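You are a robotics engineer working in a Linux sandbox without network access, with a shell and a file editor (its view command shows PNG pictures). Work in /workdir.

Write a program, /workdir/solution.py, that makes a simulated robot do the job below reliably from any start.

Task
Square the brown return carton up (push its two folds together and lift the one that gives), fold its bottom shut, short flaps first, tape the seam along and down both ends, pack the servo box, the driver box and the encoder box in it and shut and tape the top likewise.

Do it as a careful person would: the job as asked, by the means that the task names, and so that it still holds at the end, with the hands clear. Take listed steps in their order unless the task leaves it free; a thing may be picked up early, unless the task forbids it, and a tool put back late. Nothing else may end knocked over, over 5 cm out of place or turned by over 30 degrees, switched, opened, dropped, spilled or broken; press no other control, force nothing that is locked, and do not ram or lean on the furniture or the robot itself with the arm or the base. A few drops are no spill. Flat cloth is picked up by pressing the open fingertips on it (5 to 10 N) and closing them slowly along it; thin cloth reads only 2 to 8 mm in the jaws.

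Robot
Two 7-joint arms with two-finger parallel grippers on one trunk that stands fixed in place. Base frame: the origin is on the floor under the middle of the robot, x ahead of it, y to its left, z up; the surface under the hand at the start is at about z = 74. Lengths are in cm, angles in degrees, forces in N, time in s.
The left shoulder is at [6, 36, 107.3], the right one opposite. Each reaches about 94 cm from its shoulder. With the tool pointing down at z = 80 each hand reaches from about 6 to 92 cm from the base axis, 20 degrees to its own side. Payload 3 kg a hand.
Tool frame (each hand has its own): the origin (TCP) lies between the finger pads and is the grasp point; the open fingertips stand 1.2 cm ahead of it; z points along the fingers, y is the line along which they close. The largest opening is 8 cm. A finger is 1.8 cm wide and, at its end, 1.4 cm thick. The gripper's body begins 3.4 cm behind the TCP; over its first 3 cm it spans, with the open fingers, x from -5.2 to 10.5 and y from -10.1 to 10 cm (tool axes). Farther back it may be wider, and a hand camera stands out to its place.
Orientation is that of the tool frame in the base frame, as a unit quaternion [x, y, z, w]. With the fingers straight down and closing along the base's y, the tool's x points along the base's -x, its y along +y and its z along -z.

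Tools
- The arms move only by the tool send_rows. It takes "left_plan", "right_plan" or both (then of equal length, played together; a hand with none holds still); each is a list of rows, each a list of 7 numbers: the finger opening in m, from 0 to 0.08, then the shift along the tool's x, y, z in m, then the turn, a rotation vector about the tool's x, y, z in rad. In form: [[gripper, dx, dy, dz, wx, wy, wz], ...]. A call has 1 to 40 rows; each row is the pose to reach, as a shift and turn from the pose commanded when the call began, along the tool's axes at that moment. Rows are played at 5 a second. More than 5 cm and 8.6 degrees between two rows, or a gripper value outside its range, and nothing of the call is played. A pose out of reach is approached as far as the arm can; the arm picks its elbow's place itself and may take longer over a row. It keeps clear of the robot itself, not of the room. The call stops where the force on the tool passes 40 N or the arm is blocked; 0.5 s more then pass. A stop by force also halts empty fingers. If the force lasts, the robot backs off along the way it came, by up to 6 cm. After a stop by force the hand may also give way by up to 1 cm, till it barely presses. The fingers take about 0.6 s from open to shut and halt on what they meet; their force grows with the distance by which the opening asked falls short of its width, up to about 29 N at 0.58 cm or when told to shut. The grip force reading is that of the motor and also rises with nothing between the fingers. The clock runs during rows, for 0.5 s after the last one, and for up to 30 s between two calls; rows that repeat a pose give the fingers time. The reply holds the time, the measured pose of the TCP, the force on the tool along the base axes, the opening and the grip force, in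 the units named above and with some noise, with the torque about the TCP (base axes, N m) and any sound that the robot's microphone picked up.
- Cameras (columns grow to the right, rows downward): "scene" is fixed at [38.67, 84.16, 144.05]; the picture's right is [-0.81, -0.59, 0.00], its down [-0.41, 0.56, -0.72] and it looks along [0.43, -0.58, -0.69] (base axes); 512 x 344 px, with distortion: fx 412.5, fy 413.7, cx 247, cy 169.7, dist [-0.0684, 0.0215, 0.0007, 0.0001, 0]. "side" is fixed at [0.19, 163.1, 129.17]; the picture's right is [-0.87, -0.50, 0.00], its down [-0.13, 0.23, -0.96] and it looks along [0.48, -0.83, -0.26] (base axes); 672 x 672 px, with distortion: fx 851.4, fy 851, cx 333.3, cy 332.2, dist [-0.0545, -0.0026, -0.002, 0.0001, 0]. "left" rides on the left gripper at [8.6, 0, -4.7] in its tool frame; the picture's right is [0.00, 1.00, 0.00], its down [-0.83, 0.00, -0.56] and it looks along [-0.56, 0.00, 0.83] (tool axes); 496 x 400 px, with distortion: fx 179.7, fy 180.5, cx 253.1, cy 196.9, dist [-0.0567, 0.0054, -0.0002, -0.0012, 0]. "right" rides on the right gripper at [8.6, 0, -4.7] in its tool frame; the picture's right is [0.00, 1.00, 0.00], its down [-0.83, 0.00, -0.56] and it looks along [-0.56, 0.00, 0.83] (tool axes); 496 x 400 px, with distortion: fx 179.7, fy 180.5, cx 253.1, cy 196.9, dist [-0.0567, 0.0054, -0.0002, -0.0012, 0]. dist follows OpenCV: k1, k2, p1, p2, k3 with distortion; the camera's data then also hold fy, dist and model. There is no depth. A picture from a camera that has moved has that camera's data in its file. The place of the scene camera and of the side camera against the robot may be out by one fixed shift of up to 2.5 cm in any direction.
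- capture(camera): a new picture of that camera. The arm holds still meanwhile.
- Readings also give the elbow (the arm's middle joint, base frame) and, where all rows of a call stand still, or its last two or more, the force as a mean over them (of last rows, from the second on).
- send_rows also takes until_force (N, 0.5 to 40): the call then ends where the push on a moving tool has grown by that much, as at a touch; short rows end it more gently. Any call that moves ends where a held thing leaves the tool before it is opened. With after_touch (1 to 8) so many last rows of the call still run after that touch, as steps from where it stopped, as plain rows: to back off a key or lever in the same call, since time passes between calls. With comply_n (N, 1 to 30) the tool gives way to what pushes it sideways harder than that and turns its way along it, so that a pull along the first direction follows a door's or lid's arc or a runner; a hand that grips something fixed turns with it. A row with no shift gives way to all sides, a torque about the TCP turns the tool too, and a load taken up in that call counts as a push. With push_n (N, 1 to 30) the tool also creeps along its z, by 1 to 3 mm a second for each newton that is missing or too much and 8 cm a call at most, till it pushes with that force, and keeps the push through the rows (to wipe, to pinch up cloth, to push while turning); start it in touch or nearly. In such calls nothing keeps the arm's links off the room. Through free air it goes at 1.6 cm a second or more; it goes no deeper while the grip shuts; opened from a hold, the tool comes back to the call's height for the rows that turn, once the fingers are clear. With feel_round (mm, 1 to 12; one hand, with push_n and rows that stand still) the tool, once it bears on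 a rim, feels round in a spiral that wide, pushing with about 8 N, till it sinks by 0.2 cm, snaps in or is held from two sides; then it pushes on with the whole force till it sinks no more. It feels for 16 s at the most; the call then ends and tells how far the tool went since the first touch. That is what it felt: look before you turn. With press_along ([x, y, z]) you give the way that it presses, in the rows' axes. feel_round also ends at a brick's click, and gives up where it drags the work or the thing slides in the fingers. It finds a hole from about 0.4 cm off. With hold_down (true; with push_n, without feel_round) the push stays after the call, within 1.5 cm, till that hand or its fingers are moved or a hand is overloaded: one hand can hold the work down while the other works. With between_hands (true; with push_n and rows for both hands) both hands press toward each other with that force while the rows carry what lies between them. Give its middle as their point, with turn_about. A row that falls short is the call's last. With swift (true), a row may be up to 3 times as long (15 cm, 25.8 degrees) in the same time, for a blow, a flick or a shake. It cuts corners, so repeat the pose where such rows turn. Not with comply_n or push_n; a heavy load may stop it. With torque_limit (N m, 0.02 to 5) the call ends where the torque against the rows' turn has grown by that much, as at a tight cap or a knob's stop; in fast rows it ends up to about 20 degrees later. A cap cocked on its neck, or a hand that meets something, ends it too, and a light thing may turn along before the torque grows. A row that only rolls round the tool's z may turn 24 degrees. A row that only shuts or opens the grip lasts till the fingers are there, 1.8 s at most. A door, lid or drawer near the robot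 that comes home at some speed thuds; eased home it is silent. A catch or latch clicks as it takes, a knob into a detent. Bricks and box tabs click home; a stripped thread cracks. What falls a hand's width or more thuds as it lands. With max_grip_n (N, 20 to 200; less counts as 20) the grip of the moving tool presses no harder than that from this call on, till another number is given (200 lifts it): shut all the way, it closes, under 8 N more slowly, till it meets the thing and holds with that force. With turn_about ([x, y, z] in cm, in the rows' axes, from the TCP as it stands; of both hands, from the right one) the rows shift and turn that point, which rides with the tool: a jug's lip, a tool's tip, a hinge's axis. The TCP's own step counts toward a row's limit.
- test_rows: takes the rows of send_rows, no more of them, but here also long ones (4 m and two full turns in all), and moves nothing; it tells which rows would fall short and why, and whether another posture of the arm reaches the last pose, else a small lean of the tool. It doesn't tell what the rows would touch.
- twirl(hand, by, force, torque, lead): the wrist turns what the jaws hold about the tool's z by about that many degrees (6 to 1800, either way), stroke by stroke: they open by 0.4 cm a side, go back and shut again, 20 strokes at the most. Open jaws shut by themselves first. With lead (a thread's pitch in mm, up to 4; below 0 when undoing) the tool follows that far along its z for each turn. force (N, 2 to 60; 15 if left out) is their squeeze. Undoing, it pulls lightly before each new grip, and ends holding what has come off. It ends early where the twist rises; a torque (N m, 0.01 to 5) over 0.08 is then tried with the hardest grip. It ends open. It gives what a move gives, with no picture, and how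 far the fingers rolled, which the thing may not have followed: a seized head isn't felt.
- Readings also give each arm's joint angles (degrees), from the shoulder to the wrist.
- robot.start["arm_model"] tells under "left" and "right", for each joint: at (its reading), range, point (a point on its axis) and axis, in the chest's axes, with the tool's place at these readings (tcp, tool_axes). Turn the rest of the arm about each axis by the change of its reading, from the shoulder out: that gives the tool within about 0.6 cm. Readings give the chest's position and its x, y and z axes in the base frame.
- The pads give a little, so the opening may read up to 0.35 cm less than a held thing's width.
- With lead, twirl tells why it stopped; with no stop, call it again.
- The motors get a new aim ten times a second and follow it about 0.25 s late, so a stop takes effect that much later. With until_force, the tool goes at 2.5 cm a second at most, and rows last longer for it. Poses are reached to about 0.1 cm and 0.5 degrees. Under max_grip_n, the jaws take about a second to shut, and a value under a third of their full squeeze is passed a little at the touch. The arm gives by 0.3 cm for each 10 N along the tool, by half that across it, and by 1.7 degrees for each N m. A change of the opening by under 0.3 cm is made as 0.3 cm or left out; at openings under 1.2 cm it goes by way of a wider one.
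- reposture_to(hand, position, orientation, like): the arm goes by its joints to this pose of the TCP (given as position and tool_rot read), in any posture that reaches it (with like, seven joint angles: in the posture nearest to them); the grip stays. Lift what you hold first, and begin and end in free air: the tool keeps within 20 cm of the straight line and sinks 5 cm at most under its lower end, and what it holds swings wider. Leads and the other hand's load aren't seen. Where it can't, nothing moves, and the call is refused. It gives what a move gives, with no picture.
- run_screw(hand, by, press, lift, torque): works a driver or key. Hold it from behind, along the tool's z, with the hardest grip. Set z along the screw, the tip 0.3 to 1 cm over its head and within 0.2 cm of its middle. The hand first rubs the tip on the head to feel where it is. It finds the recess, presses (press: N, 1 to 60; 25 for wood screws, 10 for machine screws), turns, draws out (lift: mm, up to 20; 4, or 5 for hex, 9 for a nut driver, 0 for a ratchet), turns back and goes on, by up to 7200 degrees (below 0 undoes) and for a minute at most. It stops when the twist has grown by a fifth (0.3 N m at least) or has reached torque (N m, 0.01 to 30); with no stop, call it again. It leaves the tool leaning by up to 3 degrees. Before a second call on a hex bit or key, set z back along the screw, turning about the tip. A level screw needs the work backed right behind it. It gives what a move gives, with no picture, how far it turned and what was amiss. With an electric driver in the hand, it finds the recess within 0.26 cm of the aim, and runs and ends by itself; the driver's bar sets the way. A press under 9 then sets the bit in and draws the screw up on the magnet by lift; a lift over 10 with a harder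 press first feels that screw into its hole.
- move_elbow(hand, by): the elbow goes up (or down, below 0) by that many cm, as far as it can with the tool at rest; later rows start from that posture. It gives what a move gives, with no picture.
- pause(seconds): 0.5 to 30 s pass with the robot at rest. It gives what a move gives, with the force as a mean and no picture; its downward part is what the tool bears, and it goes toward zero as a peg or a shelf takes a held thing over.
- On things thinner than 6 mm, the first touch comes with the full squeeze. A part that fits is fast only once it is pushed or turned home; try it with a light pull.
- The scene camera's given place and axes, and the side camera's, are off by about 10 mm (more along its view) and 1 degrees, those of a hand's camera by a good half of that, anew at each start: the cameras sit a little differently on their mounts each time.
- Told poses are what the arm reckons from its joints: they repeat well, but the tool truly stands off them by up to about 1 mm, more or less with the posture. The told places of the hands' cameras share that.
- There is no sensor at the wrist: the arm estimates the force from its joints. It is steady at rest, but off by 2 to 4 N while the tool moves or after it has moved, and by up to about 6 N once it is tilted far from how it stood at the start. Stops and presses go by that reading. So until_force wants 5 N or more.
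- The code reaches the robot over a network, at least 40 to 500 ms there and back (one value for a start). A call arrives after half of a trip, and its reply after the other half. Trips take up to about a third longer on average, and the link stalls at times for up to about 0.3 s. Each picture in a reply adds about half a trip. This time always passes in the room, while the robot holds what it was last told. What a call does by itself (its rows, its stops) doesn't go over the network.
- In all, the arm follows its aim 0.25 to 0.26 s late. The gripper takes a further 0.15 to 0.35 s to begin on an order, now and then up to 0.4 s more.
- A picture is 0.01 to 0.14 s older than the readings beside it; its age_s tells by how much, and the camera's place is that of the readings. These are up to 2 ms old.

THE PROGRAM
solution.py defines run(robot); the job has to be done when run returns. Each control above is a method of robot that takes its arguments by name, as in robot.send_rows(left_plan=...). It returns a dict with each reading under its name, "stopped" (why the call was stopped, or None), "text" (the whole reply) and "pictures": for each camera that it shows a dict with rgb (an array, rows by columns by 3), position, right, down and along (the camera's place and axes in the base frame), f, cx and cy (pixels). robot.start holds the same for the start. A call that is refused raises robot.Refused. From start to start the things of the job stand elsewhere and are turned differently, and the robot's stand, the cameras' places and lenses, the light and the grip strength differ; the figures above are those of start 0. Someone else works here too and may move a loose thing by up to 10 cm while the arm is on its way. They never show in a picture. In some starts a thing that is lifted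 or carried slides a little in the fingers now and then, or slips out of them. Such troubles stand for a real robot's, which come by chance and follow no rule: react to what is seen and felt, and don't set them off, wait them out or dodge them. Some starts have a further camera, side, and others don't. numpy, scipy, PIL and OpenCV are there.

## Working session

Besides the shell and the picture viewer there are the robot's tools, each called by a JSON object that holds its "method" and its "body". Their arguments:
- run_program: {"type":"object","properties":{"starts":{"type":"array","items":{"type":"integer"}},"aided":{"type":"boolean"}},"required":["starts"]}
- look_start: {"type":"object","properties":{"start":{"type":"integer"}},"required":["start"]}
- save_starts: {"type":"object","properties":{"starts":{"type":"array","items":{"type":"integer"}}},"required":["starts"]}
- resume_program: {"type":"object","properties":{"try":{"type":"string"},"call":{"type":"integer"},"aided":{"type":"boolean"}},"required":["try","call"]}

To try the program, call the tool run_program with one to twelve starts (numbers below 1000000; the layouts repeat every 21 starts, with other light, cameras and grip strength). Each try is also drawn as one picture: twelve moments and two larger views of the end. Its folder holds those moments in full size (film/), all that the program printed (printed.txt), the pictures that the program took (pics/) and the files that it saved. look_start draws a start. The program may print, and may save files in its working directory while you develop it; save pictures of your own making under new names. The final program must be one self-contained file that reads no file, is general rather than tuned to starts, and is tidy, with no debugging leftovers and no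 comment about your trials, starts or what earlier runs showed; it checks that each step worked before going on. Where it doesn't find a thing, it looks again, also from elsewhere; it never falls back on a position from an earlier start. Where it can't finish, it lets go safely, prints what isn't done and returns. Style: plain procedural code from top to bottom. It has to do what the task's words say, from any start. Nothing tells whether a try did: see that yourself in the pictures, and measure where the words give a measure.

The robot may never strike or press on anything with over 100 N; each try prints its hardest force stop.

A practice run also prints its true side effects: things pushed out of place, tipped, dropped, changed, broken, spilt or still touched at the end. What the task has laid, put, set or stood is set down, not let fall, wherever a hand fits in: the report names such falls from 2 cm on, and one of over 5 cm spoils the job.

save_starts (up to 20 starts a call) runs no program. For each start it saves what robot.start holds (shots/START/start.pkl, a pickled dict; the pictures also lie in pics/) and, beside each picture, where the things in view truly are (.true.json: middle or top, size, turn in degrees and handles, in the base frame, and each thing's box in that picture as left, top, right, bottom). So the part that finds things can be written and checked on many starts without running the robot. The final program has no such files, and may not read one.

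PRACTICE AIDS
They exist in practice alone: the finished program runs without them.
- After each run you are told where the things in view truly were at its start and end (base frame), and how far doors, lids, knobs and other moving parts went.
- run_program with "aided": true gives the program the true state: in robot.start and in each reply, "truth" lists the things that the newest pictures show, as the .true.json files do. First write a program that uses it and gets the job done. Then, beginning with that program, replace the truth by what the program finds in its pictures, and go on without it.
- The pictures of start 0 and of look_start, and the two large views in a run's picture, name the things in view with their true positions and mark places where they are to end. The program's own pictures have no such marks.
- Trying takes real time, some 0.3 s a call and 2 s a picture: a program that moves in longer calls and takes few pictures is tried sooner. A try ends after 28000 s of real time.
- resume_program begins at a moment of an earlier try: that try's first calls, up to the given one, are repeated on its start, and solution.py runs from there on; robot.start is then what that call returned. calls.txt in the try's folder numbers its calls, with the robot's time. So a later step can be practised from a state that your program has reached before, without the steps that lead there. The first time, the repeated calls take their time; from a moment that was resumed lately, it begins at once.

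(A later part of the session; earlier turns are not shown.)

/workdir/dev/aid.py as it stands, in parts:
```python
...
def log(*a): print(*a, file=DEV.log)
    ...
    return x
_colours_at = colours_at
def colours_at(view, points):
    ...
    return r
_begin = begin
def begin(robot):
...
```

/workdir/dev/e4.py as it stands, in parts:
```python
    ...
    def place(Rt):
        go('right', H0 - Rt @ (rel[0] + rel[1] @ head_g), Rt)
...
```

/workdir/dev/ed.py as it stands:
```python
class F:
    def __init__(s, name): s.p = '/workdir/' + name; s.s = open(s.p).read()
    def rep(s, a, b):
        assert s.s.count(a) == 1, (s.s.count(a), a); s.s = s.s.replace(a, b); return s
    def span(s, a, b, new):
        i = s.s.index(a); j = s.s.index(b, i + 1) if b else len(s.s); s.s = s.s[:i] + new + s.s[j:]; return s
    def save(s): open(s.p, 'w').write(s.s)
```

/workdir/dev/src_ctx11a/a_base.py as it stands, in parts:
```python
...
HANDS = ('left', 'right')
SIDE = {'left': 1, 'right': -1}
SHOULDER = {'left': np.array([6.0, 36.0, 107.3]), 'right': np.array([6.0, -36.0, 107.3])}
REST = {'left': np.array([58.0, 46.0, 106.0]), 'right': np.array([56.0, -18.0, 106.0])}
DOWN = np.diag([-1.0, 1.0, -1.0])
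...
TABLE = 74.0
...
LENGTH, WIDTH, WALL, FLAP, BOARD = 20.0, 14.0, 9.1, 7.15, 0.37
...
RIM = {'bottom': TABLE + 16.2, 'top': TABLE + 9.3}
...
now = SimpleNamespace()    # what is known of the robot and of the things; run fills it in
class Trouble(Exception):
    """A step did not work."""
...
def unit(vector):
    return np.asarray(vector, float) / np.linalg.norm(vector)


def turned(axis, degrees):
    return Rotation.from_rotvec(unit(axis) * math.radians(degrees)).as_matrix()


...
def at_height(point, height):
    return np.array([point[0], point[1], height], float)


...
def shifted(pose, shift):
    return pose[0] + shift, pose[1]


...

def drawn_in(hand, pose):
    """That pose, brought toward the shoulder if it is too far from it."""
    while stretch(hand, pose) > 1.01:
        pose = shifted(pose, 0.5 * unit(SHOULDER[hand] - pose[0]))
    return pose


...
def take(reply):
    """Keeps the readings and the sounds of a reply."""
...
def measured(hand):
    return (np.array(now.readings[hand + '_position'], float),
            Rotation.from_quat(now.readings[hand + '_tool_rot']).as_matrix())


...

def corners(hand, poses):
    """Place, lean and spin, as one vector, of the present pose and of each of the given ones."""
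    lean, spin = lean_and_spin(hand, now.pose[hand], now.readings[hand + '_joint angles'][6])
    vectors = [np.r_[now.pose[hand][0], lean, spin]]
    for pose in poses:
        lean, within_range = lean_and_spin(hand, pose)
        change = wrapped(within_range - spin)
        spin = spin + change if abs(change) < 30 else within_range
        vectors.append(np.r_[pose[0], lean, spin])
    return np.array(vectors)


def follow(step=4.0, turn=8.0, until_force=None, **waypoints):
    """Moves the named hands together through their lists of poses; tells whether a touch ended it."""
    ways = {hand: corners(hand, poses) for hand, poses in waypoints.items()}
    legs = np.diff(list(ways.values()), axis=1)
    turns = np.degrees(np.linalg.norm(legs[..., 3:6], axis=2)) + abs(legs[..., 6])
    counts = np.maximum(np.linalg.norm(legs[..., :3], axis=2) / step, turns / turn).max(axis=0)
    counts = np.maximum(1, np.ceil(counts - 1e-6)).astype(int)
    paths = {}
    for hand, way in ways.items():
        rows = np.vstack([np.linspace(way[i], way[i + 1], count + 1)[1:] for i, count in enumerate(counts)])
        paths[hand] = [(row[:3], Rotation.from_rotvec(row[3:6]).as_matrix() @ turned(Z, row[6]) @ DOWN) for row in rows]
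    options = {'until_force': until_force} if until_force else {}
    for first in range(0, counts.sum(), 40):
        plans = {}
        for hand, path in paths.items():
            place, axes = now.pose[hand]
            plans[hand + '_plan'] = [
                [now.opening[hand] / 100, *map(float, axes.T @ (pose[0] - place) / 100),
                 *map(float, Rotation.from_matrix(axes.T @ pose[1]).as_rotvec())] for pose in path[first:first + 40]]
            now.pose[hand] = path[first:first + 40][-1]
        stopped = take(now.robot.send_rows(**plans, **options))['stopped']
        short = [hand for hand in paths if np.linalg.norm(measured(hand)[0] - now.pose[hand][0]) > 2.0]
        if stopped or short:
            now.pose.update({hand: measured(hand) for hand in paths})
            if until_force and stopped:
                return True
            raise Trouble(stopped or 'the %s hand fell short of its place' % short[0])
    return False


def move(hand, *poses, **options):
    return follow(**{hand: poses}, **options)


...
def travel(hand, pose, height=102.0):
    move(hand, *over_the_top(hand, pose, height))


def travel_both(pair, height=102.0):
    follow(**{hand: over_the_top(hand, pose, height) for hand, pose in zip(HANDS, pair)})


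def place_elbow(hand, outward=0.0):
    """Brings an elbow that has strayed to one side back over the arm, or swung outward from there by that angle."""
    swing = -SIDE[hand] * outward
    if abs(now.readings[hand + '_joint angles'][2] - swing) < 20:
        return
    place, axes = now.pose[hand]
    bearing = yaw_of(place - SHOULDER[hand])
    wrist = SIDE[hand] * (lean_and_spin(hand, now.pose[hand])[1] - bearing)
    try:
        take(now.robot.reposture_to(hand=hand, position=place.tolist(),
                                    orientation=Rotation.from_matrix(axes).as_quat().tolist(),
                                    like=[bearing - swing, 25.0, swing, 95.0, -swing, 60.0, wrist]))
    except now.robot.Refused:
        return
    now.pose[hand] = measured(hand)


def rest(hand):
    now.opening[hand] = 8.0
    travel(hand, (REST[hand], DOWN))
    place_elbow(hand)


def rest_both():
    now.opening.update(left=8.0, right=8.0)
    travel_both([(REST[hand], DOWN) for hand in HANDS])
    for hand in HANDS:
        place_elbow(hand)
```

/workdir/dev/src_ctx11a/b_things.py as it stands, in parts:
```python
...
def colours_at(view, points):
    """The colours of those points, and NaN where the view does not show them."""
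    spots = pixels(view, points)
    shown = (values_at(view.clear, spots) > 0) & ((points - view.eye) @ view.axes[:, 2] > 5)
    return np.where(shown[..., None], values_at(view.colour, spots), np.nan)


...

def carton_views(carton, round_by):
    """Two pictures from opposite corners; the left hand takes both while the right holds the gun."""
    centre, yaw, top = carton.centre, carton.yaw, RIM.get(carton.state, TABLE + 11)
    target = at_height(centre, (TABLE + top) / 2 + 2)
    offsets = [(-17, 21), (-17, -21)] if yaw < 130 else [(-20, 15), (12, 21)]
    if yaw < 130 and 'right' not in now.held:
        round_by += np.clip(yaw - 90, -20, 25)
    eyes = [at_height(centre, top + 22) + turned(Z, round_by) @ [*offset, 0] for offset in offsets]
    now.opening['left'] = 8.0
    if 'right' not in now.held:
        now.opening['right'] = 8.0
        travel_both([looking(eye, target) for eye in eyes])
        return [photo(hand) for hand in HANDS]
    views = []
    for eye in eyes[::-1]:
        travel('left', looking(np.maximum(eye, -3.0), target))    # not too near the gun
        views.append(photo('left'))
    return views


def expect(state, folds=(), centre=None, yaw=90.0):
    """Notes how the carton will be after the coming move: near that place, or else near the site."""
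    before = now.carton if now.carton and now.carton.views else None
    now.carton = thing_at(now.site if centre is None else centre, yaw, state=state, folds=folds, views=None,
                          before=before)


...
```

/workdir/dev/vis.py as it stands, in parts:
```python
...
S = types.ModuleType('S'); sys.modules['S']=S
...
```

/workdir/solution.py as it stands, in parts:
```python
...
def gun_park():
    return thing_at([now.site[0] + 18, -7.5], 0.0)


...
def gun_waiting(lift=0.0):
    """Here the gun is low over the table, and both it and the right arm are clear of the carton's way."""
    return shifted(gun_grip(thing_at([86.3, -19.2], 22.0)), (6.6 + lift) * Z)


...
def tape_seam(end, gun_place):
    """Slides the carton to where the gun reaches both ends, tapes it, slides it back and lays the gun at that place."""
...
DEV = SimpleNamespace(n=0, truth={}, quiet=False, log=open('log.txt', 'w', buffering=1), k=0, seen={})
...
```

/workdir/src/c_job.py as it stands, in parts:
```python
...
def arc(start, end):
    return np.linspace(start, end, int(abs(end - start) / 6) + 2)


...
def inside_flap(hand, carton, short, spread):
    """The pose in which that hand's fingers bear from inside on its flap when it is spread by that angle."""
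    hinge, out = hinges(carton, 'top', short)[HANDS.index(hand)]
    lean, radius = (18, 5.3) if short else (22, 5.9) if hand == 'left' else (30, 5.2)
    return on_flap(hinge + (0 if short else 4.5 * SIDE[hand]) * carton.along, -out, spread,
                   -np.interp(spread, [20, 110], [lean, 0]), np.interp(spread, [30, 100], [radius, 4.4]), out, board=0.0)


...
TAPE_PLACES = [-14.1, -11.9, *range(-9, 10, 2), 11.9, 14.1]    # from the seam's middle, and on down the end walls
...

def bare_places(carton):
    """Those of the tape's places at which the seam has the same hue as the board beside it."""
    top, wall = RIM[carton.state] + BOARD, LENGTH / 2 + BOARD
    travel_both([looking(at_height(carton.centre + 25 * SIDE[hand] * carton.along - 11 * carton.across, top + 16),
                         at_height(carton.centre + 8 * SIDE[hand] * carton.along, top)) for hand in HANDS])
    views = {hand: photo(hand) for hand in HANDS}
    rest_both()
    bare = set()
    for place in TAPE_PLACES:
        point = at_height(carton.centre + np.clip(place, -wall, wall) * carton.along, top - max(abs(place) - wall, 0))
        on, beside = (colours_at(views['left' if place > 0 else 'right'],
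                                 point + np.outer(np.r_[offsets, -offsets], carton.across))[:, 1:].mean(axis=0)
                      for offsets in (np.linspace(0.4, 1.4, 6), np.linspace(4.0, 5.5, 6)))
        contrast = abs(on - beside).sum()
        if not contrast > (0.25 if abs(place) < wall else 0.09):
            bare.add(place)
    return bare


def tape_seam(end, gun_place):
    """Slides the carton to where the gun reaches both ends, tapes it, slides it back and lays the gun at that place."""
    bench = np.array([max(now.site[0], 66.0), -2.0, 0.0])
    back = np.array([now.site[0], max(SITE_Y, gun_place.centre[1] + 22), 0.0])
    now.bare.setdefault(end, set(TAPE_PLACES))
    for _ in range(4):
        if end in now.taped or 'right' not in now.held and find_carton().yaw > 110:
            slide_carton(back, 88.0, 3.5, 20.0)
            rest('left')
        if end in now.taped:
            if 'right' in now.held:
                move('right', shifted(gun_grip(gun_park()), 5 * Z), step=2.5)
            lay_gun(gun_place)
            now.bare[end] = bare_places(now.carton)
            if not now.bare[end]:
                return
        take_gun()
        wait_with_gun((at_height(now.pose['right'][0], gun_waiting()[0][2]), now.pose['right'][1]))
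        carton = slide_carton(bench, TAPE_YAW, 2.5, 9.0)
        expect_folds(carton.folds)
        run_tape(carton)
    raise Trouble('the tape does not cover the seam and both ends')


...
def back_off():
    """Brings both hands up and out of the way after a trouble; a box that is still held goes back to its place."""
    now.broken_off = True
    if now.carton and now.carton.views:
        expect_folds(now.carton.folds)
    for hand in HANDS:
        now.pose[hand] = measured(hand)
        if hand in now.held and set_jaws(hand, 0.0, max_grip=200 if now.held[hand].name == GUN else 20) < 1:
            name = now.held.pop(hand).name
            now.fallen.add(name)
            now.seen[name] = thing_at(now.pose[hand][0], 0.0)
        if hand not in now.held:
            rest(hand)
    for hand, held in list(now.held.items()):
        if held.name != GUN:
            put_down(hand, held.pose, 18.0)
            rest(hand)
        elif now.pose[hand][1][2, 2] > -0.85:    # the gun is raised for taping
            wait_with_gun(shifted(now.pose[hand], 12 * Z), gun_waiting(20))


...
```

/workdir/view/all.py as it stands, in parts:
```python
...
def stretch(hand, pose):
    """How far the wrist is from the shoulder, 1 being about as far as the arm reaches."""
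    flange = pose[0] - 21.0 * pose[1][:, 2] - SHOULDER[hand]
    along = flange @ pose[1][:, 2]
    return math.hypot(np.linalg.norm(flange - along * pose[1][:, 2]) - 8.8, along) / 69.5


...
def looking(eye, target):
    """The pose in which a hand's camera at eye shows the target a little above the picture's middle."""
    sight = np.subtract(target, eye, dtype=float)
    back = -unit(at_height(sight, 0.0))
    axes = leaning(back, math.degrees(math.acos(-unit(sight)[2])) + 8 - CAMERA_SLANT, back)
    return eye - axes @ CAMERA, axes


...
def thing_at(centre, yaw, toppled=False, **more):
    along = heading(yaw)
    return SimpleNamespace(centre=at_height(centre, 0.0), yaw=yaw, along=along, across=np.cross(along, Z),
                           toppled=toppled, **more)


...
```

View /workdir/view/a.png

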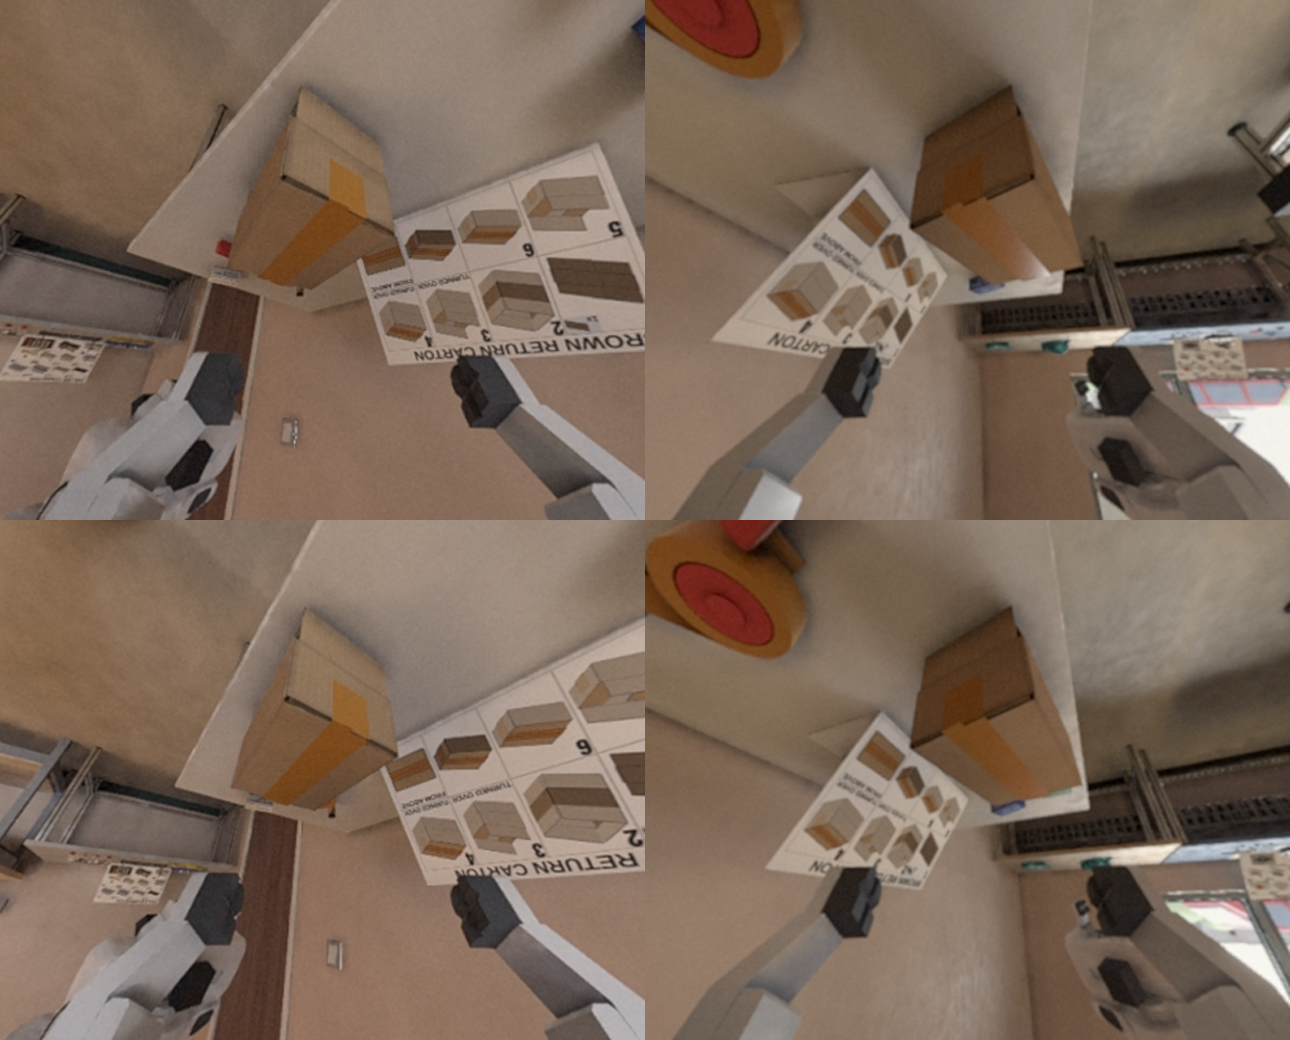

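```bash
cd /workdir; W=200 dev/lg 2000 091_start161 | sed -n '/#### 11/,/#### 12/p' | head -50; sed -n '/^def inside_flap/,/^TAPE_YAW/p' src/c_job.py
```

```text
#### 11 standing it upright t=1464
632 rest_both:242 L58.0,46.0,106.1 F2,0,0 R56.0,-18.0,106.0 F0,1,-1 |   
633 spread_flaps:1376 L67.8,22.3,89.8 F-1,0,8 | C74.8,15.1,78.7_y-90_t88 bb=90 fb=90 ft=14  
634 spread_flaps:1376 R67.8,7.5,89.8 F1,0,7 q16,45,21 | C74.9,15.2,78.7_y-90_t88 bt=5  
635 sweep:1363 L67.9,27.8,82.3 F0,6,5 R67.8,2.0,82.4 F1,-3,4 | C75.2,14.9,78.7_y-93_t90 ft=10 lt=-138 rt=-137  
636 sweep:1363 L67.7,28.4,86.8 F-1,2,0 R67.7,1.4,86.9 F3,1,1 | C75.1,14.7,78.7_y-93_t90 lt=-73 rt=-72  
637 carton_views:735 L56.9,28.4,104.0 F0,2,2 R56.8,1.5,104.1 F-0,1,1 |   
   carton top [68.16 14.75] 87 sh-2 s0.62 [-74 -71  13   2] err [0.25 0.  ] 0.2 true [-73, -72, 10, 5]
640 rest_both:242 L58.1,46.0,106.0 F1,-1,1 R56.1,-18.0,106.1 F2,1,1 |   
641 spread_flaps:1376 L73.1,18.9,90.6 F1,1,1 q-1,55,25 | C75.2,14.7,78.7_y-93_t90 bb=90 fb=90  
642 spread_flaps:1376 R63.6,10.5,90.1 F1,2,0 |   
643 sweep:1363 L76.2,18.8,90.6 F-3,0,3 q7,73,21 R60.2,10.7,90.2 F6,3,4 | C75.4,14.7,78.7_y-93_t90 bt=-15 ft=-13  
   >> left hand out of reach, approached as far as the arm can: row 6 (row 6: the arm is stretched; short by 0.4 cm and 0.0 degrees)
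   limit? left [7.3, 72.6, 20.6, 25.0, -14.5, 105.1, -166.5]
TROUBLE 11 643 the left hand fell short of its place
644 rest:236 L58.0,46.0,106.1 F0,1,0 | C75.5,14.5,81.2_y-94_t100 bt=-2 lt=-72 rb=91  
645 rest:236 R56.1,-18.0,106.0 F-1,-0,1 | C73.7,14.8,78.7_y-93_t90  
646 carton_views:735 L57.9,28.7,104.1 F1,1,2 R56.7,1.9,104.1 F0,1,-0 | fb=90  
   carton top [66.71 14.84] 87 sh-2 s0.61 [-74 -75   2  -5] err [ 0.19 -0.01] 0.1 true [-72, -72, -1, -2]
   carton top [66.71 14.84] 87 sh-2 s0.61 [-74 -75   2  -5] err [ 0.19 -0.01] 0.1 true [-72, -72, -1, -2]
   carton top [66.71 14.84] 87 sh-2 s0.61 [-74 -75   2  -5] err [ 0.19 -0.01] 0.1 true [-72, -72, -1, -2]
649 rest_both:242 L58.0,46.0,106.0 F1,0,-0 R56.1,-18.1,106.0 F1,3,-1 |   
650 spread_flaps:1376 L71.6,19.0,90.6 F1,-1,2 q-2,51,25 | fb=90  
651 spread_flaps:1376 R61.9,10.7,90.1 F1,2,3 |   
652 sweep:1363 L77.6,18.8,84.3 F9,0,9 q-2,52,22 R55.6,11.0,84.1 F-5,-0,7 | C73.8,14.8,78.7_y-93_t90 bt=-104 ft=-99  
653 sweep:1363 L76.2,18.8,89.8 F1,0,0 q3,64,22 R57.1,10.8,89.4 F2,2,1 | C74.0,14.7,78.7_y-93_t90 bt=-53 ft=-51  
654 carton_views:735 L56.5,28.9,104.1 F-0,-1,2 R55.1,1.9,104.1 F1,4,1 |   
   carton top [66.93 14.75] 87 sh-2 s0.70 [-74 -71 -50 -51] err [ 0.12 -0.  ] -0.2 true [-72, -72, -51, -53]
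#### 12 opening its top t=1573
def inside_flap(hand, carton, short, spread):
    """The pose in which that hand's fingers bear from inside on its flap when it is spread by that angle."""
    hinge, out = hinges(carton, 'top', short)[HANDS.index(hand)]
    lean, radius = (18, 5.3) if short else (22, 5.9) if hand == 'left' else (30, 5.2)
    return on_flap(hinge + (0 if short else 4.5 * SIDE[hand]) * carton.along, -out, spread,
                   -np.interp(spread, [20, 110], [lean, 0]), np.interp(spread, [30, 100], [radius, 4.4]), out, board=0.0)


def brace_wall(hand, carton, short):
    """Hooks the fingers over the wall under that hand's flap and draws the carton back; tells where it is then."""
    def inside(carton):
        hinge, out = hinges(carton, 'top', short)[HANDS.index(hand)]
        return tips_at(hinge + (0 if short else 2.5 * SIDE[hand]) * carton.along - 1.3 * Z - out, leaning(out, 8, out))

    out = hinges(carton, 'top', short)[HANDS.index(hand)][1]
    home = thing_at(carton.centre + max((packing_place() - carton.centre) @ out - 1, 0.5) * out, 90.0)
    travel(hand, shifted(inside(carton), -out), RIM['top'] + 11)
    move(hand, inside(home), step=0.6, turn=3)
    return home


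def spread_flaps(carton, short, most):
    """Bends two opposite flaps outward against each other; where one is open already, that hand braces the carton."""
    def sweep(start, end, step):
        follow(step, **{hand: [inside_flap(hand, carton, short, spread) for spread in arc(start, end)] for hand in hands})

    pair = slice(0, 2) if short else slice(2, 4)
    hands = [hand for hand, fold in zip(HANDS, carton.folds[pair]) if fold > -35]
    if hands:
        folds = np.array(carton.folds)
        folds[pair] = SPREAD[pair]
        expect_folds(folds)
        rest_both()
        if len(hands) == 1:
            carton = brace_wall(HANDS[hands == ['left']], carton, short)
            expect('top', folds, carton.centre, carton.yaw)
        for hand in hands:
            travel(hand, inside_flap(hand, carton, short, -12), RIM['top'] + 11)
        sweep(-12, most, 1)
        sweep(most, most - 80, 1.5)
    carton = find_carton()
    if max(carton.folds[pair]) > -35:
        raise Trouble('the top flaps did not stay open')
    return carton


def open_top():
    """Bends the top flaps outward, so that a hand gets down to the rim."""
    spread_flaps(spread_flaps(find_carton(), True, 138), False, 108)


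# ------------------------------------------------------------------ taping

TAPE_YAW = 170.0
```

```bash
cd /workdir; cat > /tmp/t.py <<'E'
exec(open('/workdir/dev/vis.py').read())
for c in ((68.16,14.75,87),(66.71,14.84,87),(67.5,14.8,88)):
    ca=S.thing_at(c[:2],c[2])
    print(c,[ '%.3f'%S.stretch('left',S.inside_flap('left',ca,False,s)) for s in S.arc(-12,108)])
    print([S.inside_flap('left',ca,False,s)[0][0].round(1) for s in S.arc(-12,108)][:9])
E
python3 /tmp/t.py; sed -n '/^def packing_place/,/^def on_flap/p' src/c_job.py;  grep -h "carton top" runs/091*/log.txt runs/083*/log.txt | grep -E "true \[-[67][0-9], -[67][0-9], -?[0-9]+, -?[0-9]+\]" | grep -vE "true \[-[0-9]+, -[0-9]+, -[3-7][0-9]" | cut -c1-40 | sort | uniq | tail -22; grep -c "TROUBLE 11" runs/0{79,83,84,91}*/log.txt | grep -v ":0"
```

```text
(68.16, 14.75, 87) ['0.993', '1.003', '1.013', '1.023', '1.033', '1.042', '1.048', '1.047', '1.045', '1.041', '1.037', '1.033', '1.027', '1.021', '1.014', '1.007', '0.998', '0.990', '0.980', '0.970', '0.961', '0.953']
[np.float64(73.0), np.float64(73.8), np.float64(74.5), np.float64(75.2), np.float64(75.9), np.float64(76.6), np.float64(77.2), np.float64(77.7), np.float64(78.1)]
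(66.71, 14.84, 87) ['0.972', '0.982', '0.992', '1.002', '1.012', '1.022', '1.027', '1.026', '1.024', '1.021', '1.017', '1.012', '1.007', '1.000', '0.993', '0.986', '0.978', '0.969', '0.960', '0.950', '0.941', '0.932']
[np.float64(71.6), np.float64(72.3), np.float64(73.0), np.float64(73.7), np.float64(74.4), np.float64(75.1), np.float64(75.8), np.float64(76.3), np.float64(76.7)]
(67.5, 14.8, 88) ['0.981', '0.992', '1.002', '1.012', '1.021', '1.031', '1.037', '1.036', '1.033', '1.030', '1.026', '1.021', '1.016', '1.010', '1.003', '0.995', '0.987', '0.978', '0.969', '0.959', '0.950', '0.942']
[np.float64(72.3), np.float64(73.0), np.float64(73.7), np.float64(74.4), np.float64(75.1), np.float64(75.8), np.float64(76.5), np.float64(77.0), np.float64(77.4)]
def packing_place():
    """Here the right hand reaches into the carton's middle, and the left hand to its far flap."""
    return now.site - 0.8 * X - 3 * Y


def stand_upright():
    carton = find_carton()
    if carton.state == 'half shut':
        expect('top', UNFOLDED, packing_place())
        roll_over(carton, at_height(carton.centre - 1.6 * carton.across, TABLE + 10.9),
                  at_height(packing_place() + 3.5 * X, TABLE + 6.9), (-78, 12), lean=14, opening=2.5, lift=3.5)
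    check_state('top')


# ------------------------------------------------------------------ the flaps

def on_flap(hinge, out, fold, lean, radius, camera_side, faces=(-FINGER_WIDTH / 2, FINGER_WIDTH / 2), board=BOARD):
   carton top [62.36 15.23] 90 sh-0 s0.6
   carton top [62.37 14.79] 87 sh-1 s0.6
   carton top [62.4  15.29] 89 sh-1 s0.6
   carton top [62.42 14.67] 87 sh-2 s0.6
   carton top [62.45 14.65] 86 sh-2 s0.6
   carton top [62.48 14.76] 86 sh-3 s0.6
   carton top [62.49 14.92] 89 sh-1 s0.6
   carton top [62.51 14.99] 89 sh0 s0.58
   carton top [62.61 14.97] 86 sh-1 s0.6
   carton top [62.62 14.71] 89 sh-1 s0.6
   carton top [62.66 14.98] 87 sh-0 s0.5
   carton top [62.78 14.41] 88 sh-2 s0.6
   carton top [62.82 14.71] 89 sh-1 s0.6
   carton top [62.83 14.91] 89 sh-1 s0.6
   carton top [62.95 14.56] 88 sh-2 s0.6
   carton top [62.95 15.01] 90 sh-1 s0.6
   carton top [66.71 14.84] 87 sh-2 s0.6
   carton top [67.28 14.58] 87 sh-2 s0.6
   carton top [67.37 14.78] 88 sh-2 s0.6
   carton top [67.64 14.79] 89 sh-1 s0.6
   carton top [67.84 14.27] 90 sh-1 s0.5
   carton top [68.16 14.75] 87 sh-2 s0.6
runs/079_start118/log.txt:1
runs/079_start119/log.txt:1
runs/079_start126/log.txt:1
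runs/084_start155/log.txt:1
runs/091_start161/log.txt:1
```

```bash
cd /workdir; cat > /tmp/p.py <<'E'
exec(open('/workdir/dev/ed.py').read())
F('src/a_base.py').rep("np.array([56.0, -18.0, 106.0])", "np.array([58.0, -25.0, 106.0])").rep('''def drawn_in(hand, pose):
    """That pose, brought toward the shoulder if it is too far from it."""
    while stretch(hand, pose) > 1.01:
        pose = shifted(pose, 0.5 * unit(SHOULDER[hand] - pose[0]))
''', '''def drawn_in(hand, pose, most=1.01):
    """That pose, brought toward the shoulder if it stretches the arm by more than that."""
    while stretch(hand, pose) > most:
        pose = shifted(pose, 0.2 * unit(SHOULDER[hand] - pose[0]))
''').rep('''def corners(''', '''def check_held():
    for hand, held in now.held.items():
        if now.readings[hand + '_opening'] < held.width - 1:
            raise Trouble('the %s slipped out of the fingers' % held.name)


def corners(''').rep('''            raise Trouble(stopped or 'the %s hand fell short of its place' % short[0])
''', '''            raise Trouble(stopped or 'the %s hand fell short of its place' % short[0])
        check_held()
''').rep('''    try:
        take(now.robot.reposture_to(hand=hand, position=place.tolist(),
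                                    orientation=Rotation.from_matrix(axes).as_quat().tolist(),
                                    like=[bearing - swing, 25.0, swing, 95.0, -swing, 60.0, wrist]))
    except now.robot.Refused:
        return
    now.pose[hand] = measured(hand)
''', '''    try:
        reply = take(now.robot.reposture_to(hand=hand, position=place.tolist(),
                                            orientation=Rotation.from_matrix(axes).as_quat().tolist(),
                                            like=[bearing - swing, 25.0, swing, 95.0, -swing, 60.0, wrist]))
    except now.robot.Refused:
        return
    now.pose[hand] = measured(hand)
    if reply['stopped']:
        raise Trouble(reply['stopped'])
''').rep('''            if until_force and stopped:
                return True
''', '''            if until_force and stopped and 'left the tool' not in stopped:
                return True
''').save()
F('src/b_things.py').span('def carton_views', 'def expect(', '''def carton_views(carton, round_by):
    """Two pictures from opposite corners; the left hand takes both where the right cannot take one."""
    centre, yaw, top = carton.centre, carton.yaw, RIM.get(carton.state, TABLE + 11)
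    target = at_height(centre, (TABLE + top) / 2 + 2)
    offsets = [(-17, 21), (-17, -21)] if yaw < 130 else [(-20, 15), (12, 21)]
    both_hands = yaw < 130 and 'right' not in now.held
    if both_hands:
        round_by += np.clip(yaw - 90, -20, 25)
    eyes = [at_height(centre, top + 22) + turned(Z, round_by) @ [*offset, 0] for offset in offsets]
    now.opening['left'] = 8.0
    if both_hands:
        now.opening['right'] = 8.0
        travel_both([looking(eye, target) for eye in eyes])
        return [photo(hand) for hand in HANDS]
    if 'right' not in now.held:
        rest('right')
    views = []
    for eye in eyes[::-1]:
        travel('left', looking(np.maximum(eye, -3.0), target))    # not too near the right arm
        views.append(photo('left'))
    return views


''').save()
F('src/c_job.py').rep('''        follow(step, **{hand: [inside_flap(hand, carton, short, spread) for spread in arc(start, end)] for hand in hands})
''', '''        follow(step, **{hand: [drawn_in(hand, inside_flap(hand, carton, short, spread), 1.028)
                               for spread in arc(start, end)] for hand in hands})
''').span('def bare_places', 'def tape_seam', '''def bare_places(carton):
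    """Those of the tape's places at which the seam has the same hue as the board beside it.

    The top is judged from both ends, since glare can wash the tape out from one.
    """
    def contrast(hand, place):
        point = at_height(carton.centre + np.clip(place, -wall, wall) * carton.along, top - max(abs(place) - wall, 0))
        on, beside = (colours_at(views[hand], point + np.outer(np.r_[offsets, -offsets], carton.across)).mean(axis=0)
                      for offsets in (np.linspace(0.4, 1.4, 6), np.linspace(4.0, 5.5, 6)))
        return abs(on - beside)[1:].sum()

    def taped(place):
        if abs(place) < wall:
            return any(contrast(hand, place) > 0.25 for hand in HANDS)
        return contrast('left' if place > 0 else 'right', place) > 0.09

    top, wall = RIM[carton.state] + BOARD, LENGTH / 2 + BOARD
    travel_both([looking(at_height(carton.centre + 25 * SIDE[hand] * carton.along - 11 * carton.across, top + 16),
                         at_height(carton.centre + 8 * SIDE[hand] * carton.along, top)) for hand in HANDS])
    views = {hand: photo(hand) for hand in HANDS}
    rest_both()
    return {place for place in TAPE_PLACES if not taped(place)}


''').rep('''            now.seen[name] = thing_at(now.pose[hand][0], 0.0)
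        if hand not in now.held:
            rest(hand)
''', '''            now.seen[name] = thing_at(now.pose[hand][0], 0.0)
    for hand in HANDS:
        if hand not in now.held:
            rest(hand)
''').save()
F('dev/aid.py').span('_colours_at = colours_at', '_begin = begin', '''_bare_places = bare_places
def bare_places(carton):
    global photo
    views, ph = {}, photo
    def keep(hand): views[hand] = ph(hand); return views[hand]
    photo = keep
    try: r = _bare_places(carton)
    finally: photo = ph
    top, wall = RIM[carton.state] + BOARD, LENGTH / 2 + BOARD
    def contrast(hand, place):
        point = at_height(carton.centre + np.clip(place, -wall, wall) * carton.along, top - max(abs(place) - wall, 0))
        on, beside = (colours_at(views[hand], point + np.outer(np.r_[o, -o], carton.across)).mean(axis=0) for o in (np.linspace(0.4, 1.4, 6), np.linspace(4.0, 5.5, 6)))
        return np.nan_to_num(abs(on - beside)[1:].sum())
    log('   tape', ' '.join('%.0f' % (100 * (max(contrast(h, p) for h in HANDS) if abs(p) < wall else contrast('left' if p > 0 else 'right', p))) for p in TAPE_PLACES))
    return r
''').save()
E
python3 /tmp/p.py; sed -n '/^def drag_box/,/^GUN_GRIP/p' src/c_job.py
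```

```text
def drag_box(hand, name, box, way):
    """Draws a box that cannot be gripped where it lies that way, with the fingertips on its lid."""
    near_edge = box.centre + (1.0 + 1.8 * (way @ box.along) ** 2) * way
    on_lid = tips_at(at_height(near_edge, TABLE + size_of(name, box.toppled)[2] + 0.6), leaning(way, 45, -way))
    if stretch(hand, on_lid) > 1.04:
        raise Trouble('the %s is out of reach' % name)
    now.opening[hand] = 1.5
    travel(hand, shifted(on_lid, 3 * Z + 3 * way))
    move(hand, shifted(on_lid, 1.2 * Z))
    if not move(hand, shifted(on_lid, -0.6 * Z), step=0.15, until_force=6):
        raise Trouble('the %s was not felt' % name)
    move(hand, shifted(now.pose[hand], -0.2 * Z), shifted(now.pose[hand], -0.2 * Z + 7 * way), step=0.8)
    now.seen[name] = thing_at(box.centre + 6 * way, box.yaw)


def shift_box(name, box):
    """Brings a box to a place beside the work where it is easy to reach, or nearer to one."""
    hand = hand_for(box.centre)
    _, width, height = size_of(name, box.toppled)
    tilts = sorted(itertools.product((0, 10, 20, 30, -10, -20), (0, 8, -8, 16, -16)),
                   key=lambda tilt: abs(tilt[0]) + 2 * abs(tilt[1]))
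    grip = box_grip(hand, box, TABLE + max(1.5, height - 2.2), tilts)
    if grip is None:
        return drag_box(hand, name, box, unit(at_height(SHOULDER[hand] - box.centre, 0.0)))
    for place in free_places(hand, name, box):
        down = box_grip(hand, place, grip.tips + 0.1, [(grip.raise_camera, 0)])
        if down and packing_grip(hand, name, thing_at(place.centre + X, place.yaw)):
            pick_up(hand, name, grip.pose, width)
            return put_down(hand, down.pose, 5.0)
    raise Trouble('there is no room for the ' + name)


def free_places(hand, name, box):
    """Places beside the work that are clear of the other boxes, the handiest first."""
    xs, ys = ((-1, 6, 13), range(58, 78, 3)) if hand == 'left' else ((-3, 9), [-18.5])
    others = [now.seen[other].centre for other in BOXES if other != name and other in now.seen]
    places = [thing_at([now.site[0] + x, y], yaw) for yaw in (0, 45 * SIDE[hand]) for x in xs for y in ys]
    places = [place for place in places if all(np.linalg.norm(place.centre - other) > 11.5 for other in others)]
    return sorted(places, key=lambda place: np.linalg.norm(place.centre - box.centre) + 3 * place.centre[0] + abs(place.yaw))


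def extent(box, size, direction):
    """How far an oblong of that length and width, turned as the box is, reaches that way from its middle."""
    return (size[0] * abs(box.along @ direction) + size[1] * abs(box.across @ direction)) / 2


def in_the_way(name, box):
    half_x, half_y = (extent(box, BOXES[name], direction) for direction in (X, Y))
    beside = box.centre[1] - SITE_Y
    if beside < 0:
        return beside + half_y > -33.0
    return beside - half_y < (30.0 if box.centre[0] - half_x < now.site[0] + 13 else 22.0)


def move_aside(name):
    for _ in range(4):
        box = now.seen.get(name) or find(name)
        if not in_the_way(name, box):
            return rest(hand_for(box.centre))
        shift_box(name, find(name))
        find(name)
    raise Trouble('the %s is still in the way' % name)


# Each box's place along the carton, and at that place the hand's roll and the fingertips' least height over the floor.
PACKING = {'driver box': (-5.7, -16, 3.1), 'encoder box': (-0.9, -3, 3.75), 'servo box': (5.3, 22, 3.7)}


def look_inside(hand, carton, name):
    """Notes where that box lies in the carton, if it does, and where those packed before lie now."""
    views = [look_down(hand, carton.centre, back, 27, bearing) for back, bearing in ((4, -45 * SIDE[hand]), (8, 0))]
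    for other in [*now.packed, name]:
        place, reach = (now.packed[other].centre, 1.8) if other in now.packed else (carton.centre, (4.2, 7.8))
        taken = [box.centre[:2] for known, box in now.packed.items() if known != other]
        for toppled in ways_to_lie(other):
            lid = shape_of(other, toppled, FLOOR - 0.1)
            guesses = search(views, lid, np.r_[place[:2], 0.0], reach, np.arange(0, 360, 6), keep=8)
            guesses = [guess for guess in guesses if all(math.dist(guess[:2], centre) > 3 for centre in taken)]
            score, fit = best_fit(views, lid, guesses[:4], [2, 2, 10]) if guesses else (0, None)
            if score > 0.62:
                now.packed[other] = thing_at(fit, fit[2], toppled)
                break
    if name not in now.packed:    # lying askew or on another box, it is known by its colours alone
        grid, colour = likeness(views, name)
        colour *= (abs((grid - carton.centre) @ carton.along) < 9) & (abs((grid - carton.centre) @ carton.across) < 5)
        if colour.max() > 0.16:
            now.packed[name] = thing_at(grid[colour == colour.max()][0], carton.yaw + 90)
    rest(hand)
    return name in now.packed


def packing_pose(name, size, carton):
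    """The pose that sets a box across the carton, clear of those packed before, and how far it may stay above that."""
    def gaps(along):
        return {other: abs((box.centre - carton.centre) @ carton.along - along) - size[1] / 2
                - extent(box, size_of(other, box.toppled), carton.along) for other, box in now.packed.items()}

    def crowding(along):
        """Beside a high box there should also be room for a finger."""
        return 1e-3 * abs(along - PACKING[name][0]) + sum(
            20 * max(0.65 - gap, 0) ** 2 + (size_of(other, now.packed[other].toppled)[2] > 3.6) * max(2 - gap, 0) ** 2
            for other, gap in gaps(along).items())

    places, rolls, heights = zip(*PACKING.values())
    along = min(np.linspace(places[0], places[-1], 111), key=crowding)
    tips = FLOOR + max(np.interp(along, places, heights), size[2] - 0.5)
    pose = tips_at(at_height(carton.centre + along * carton.along + 0.4 * carton.across, tips),
                   box_axes(yaw_of(carton.across), 9, np.interp(along, places, rolls)))
    return pose, 1.2 if min(gaps(along).values(), default=1) > 0 else 4.0


def fetch(name, carton):
    """Picks a box up, having brought it clear of the carton's flaps and within reach; tells the hand and the size."""
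    for _ in range(5):
        box = find(name)
        hand, size = hand_for(box.centre), size_of(name, box.toppled)
        grip = packing_grip(hand, name, box)
        if all(abs((box.centre - carton.centre) @ way) < half + FLAP - 1 + extent(box, (6, 20), way)
               for way, half in ((carton.along, LENGTH / 2), (carton.across, WIDTH / 2))):
            drag_box(hand, name, box, SIDE[hand] * Y)
        elif grip is None:
            shift_box(name, box)
        else:
            pick_up(hand, name, grip.pose, size[1])
            return hand, size
    raise Trouble('the %s is out of reach' % name)


def pack(name):
    """Lowers a box into the carton until the hand's body is nearly on the rim."""
    carton = find_carton()
    if name in now.fallen:
        box = spot(survey(), name)
        if (box is None or np.linalg.norm(box.centre - carton.centre) < LENGTH / 2) and look_inside('left', carton, name):
            return
    rest_both()
    hand, size = fetch(name, carton)
    expect_folds(carton.folds)
    start, (down, leeway) = now.pose[hand], packing_pose(name, size, carton)
    above = at_height(down[0], RIM['top'] + 10), down[1]
    move(hand, shifted(start, Z), step=0.5)
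    move(hand, (at_height(start[0], above[0][2]), start[1]), above, step=3, turn=6)
    move(hand, down, step=0.5, until_force=9)
    if now.pose[hand][0][2] > down[0][2] + leeway:
        raise Trouble('the %s did not go into the carton' % name)
    release(hand, 0.6)
    del now.seen[name]
    move(hand, shifted(now.pose[hand], 2 * Z - down[1][:, 2]), step=0.6)
    move(hand, shifted(now.pose[hand], 12 * Z), step=2)
    if not look_inside(hand, carton, name):
        now.fallen.add(name)
        raise Trouble('the %s was not seen in the carton' % name)


# ------------------------------------------------------------------ the tape gun

GUN_GRIP = np.array([-4.3, -1.8, 0.0])    # in the gun's frame: x to its head, z up while it lies
```

```bash
cd /workdir; cat > /tmp/p.py <<'E'
exec(open('/workdir/dev/ed.py').read())
F('src/a_base.py').rep(" and stopped and 'left the tool' not in stopped:", " and stopped:").save()
E
python3 /tmp/p.py; cat > /tmp/e.py <<'E'
_run_tape = run_tape
def run_tape(carton):
    DEV.rt = getattr(DEV, 'rt', 0) + 1
    if DEV.rt == 1:
        move('right', gun_waiting(6))
        take(now.robot.send_rows(right_plan=[[0.05, 0, 0, 0, 0, 0, 0]] * 3)); take(now.robot.send_rows(right_plan=[[0.0, 0, 0, 0, 0, 0, 0]] * 3))
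    _run_tape(carton)
def experiment():
    tape_seam('bottom', gun_park())
E
dev/gx 8 091_start163 /tmp/e.py; sed -i 's/^FROM, TO, TRIES, STATE = 8, 8, 1/FROM, TO, TRIES, STATE = 8, 8, 5/' solution.py
```

```text
resume at call 145
```

{"method": "resume_program", "body": {"try": "091_start163", "call": 145, "aided": true}}

```text
start 163: the program ran to its end; ended at 1075 s after 341 calls; force stops 0; side effects: none; picture: runs/092_start163/film.png
truly, at the start (base frame, cm): brown return carton middle [75.5, 30.0, 74.2], turned -121.0 degrees; servo box middle [69.2, 50.2, 76.1], turned -92.0 degrees; brown return carton inside top [72.2, 32.1, 81.3], turned -121.0 degrees; driver box middle [85.0, 48.6, 75.5], turned -164.0 degrees; encoder box middle [64.6, -15.6, 75.7], turned -53.0 degrees; brown return carton right bottom flap middle [60.1, 19.5, 74.4], turned to -0.0 degrees (shut 90.0, open 0.0); brown return carton back bottom flap middle [61.3, 22.3, 75.1], turned to 0.0 degrees (shut 90.0, open 0.0); brown return carton right wall middle [66.7, 15.5, 74.4], turned to 2.0 degrees (shut 90.0, open 0.0); brown return carton front bottom flap middle [68.6, 34.3, 74.2], turned to 0.0 degrees (shut 90.0, open 0.0); brown return carton back wall middle [68.2, 18.1, 75.1], turned to 178.0 degrees (shut 90.0, open 0.0); brown return carton left bottom flap middle [70.5, 36.6, 74.8], turned to 0.0 degrees (shut 90.0, open 0.0); brown return carton right top flap middle [73.3, 11.5, 74.4], turned to -0.0 degrees (shut 90.0, open 0.0); red tape gun middle [76.6, 0.0, 76.9], turned 3.0 degrees; brown return carton back top flap middle [75.2, 13.8, 75.1], turned to 0.0 degrees (shut 90.0, open 0.0)
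truly, at the end (base frame, cm): brown return carton middle [56.3, 19.0, 85.6], turned -92.0 degrees; servo box middle [62.3, 58.1, 76.1], turned 0.0 degrees; brown return carton inside top [63.5, 18.8, 89.6], turned -92.0 degrees; driver box middle [85.0, 48.6, 75.5], turned -164.0 degrees; encoder box middle [60.4, -18.5, 75.7], turned -180.0 degrees; brown return carton left bottom flap middle [63.5, 25.2, 89.3], turned to 97.6 degrees (shut 90.0, open 0.0); brown return carton left wall middle [63.8, 28.7, 85.6], turned to 87.2 degrees (shut 90.0, open 0.0); brown return carton front bottom flap middle [59.1, 19.0, 92.4], turned to 52.2 degrees (shut 90.0, open 0.0); brown return carton back bottom flap middle [67.8, 18.0, 92.4], turned to 51.4 degrees (shut 90.0, open 0.0); brown return carton left top flap middle [63.8, 28.7, 77.9], turned to 0.0 degrees (shut 90.0, open 0.0); brown return carton back wall middle [70.6, 18.0, 85.6], turned to 92.8 degrees (shut 90.0, open 0.0); brown return carton right bottom flap middle [63.4, 11.9, 89.6], turned to 93.4 degrees (shut 90.0, open 0.0); brown return carton front top flap middle [56.3, 19.0, 77.5], turned to 0.3 degrees (shut 90.0, open 0.0); brown return carton right wall middle [63.2, 8.3, 85.6], turned to 87.2 degrees (shut 90.0, open 0.0); red tape gun middle [85.8, -24.3, 78.6], turned 35.0 degrees; brown return carton back top flap middle [70.3, 18.0, 77.5], turned to 4.4 degrees (shut 90.0, open 0.0)
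truly, parts that move: brown return carton right bottom flap turns from 90 (shut) to 0 (open) degrees: -0 at the start, -0 to 155.1 on the way, 93.4 at the end; brown return carton back bottom flap turns from 90 (shut) to 0 (open) degrees: 0 at the start, 0 to 90.1 on the way, 51.4 at the end; brown return carton right wall turns from 90 (shut) to 0 (open) degrees: 2 at the start, 2 to 135 on the way, 87.2 at the end; brown return carton front bottom flap turns from 90 (shut) to 0 (open) degrees: 0 at the start, 0 to 89.4 on the way, 52.2 at the end; brown return carton back wall turns from 90 (shut) to 0 (open) degrees: 178 at the start, 45 to 178 on the way, 92.8 at the end; brown return carton left bottom flap turns from 90 (shut) to 0 (open) degrees: 0 at the start, 0 to 161.9 on the way, 97.6 at the end; brown return carton right top flap turns from 90 (shut) to 0 (open) degrees: -0 at the start, -0 to -0 on the way, -0 at the end; brown return carton back top flap turns from 90 (shut) to 0 (open) degrees: 0 at the start, -4 to 4.4 on the way, 4.4 at the end
While 8: 159 stopped (right hand): the held thing left the tool; the commanded pose
While 8: 191 the tape gun slipped out of the fingers
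While 8: 302 the tape gun was not found
While 8: 394 the tape gun was not found
END 8 RuntimeError('the tape gun was not found')
```

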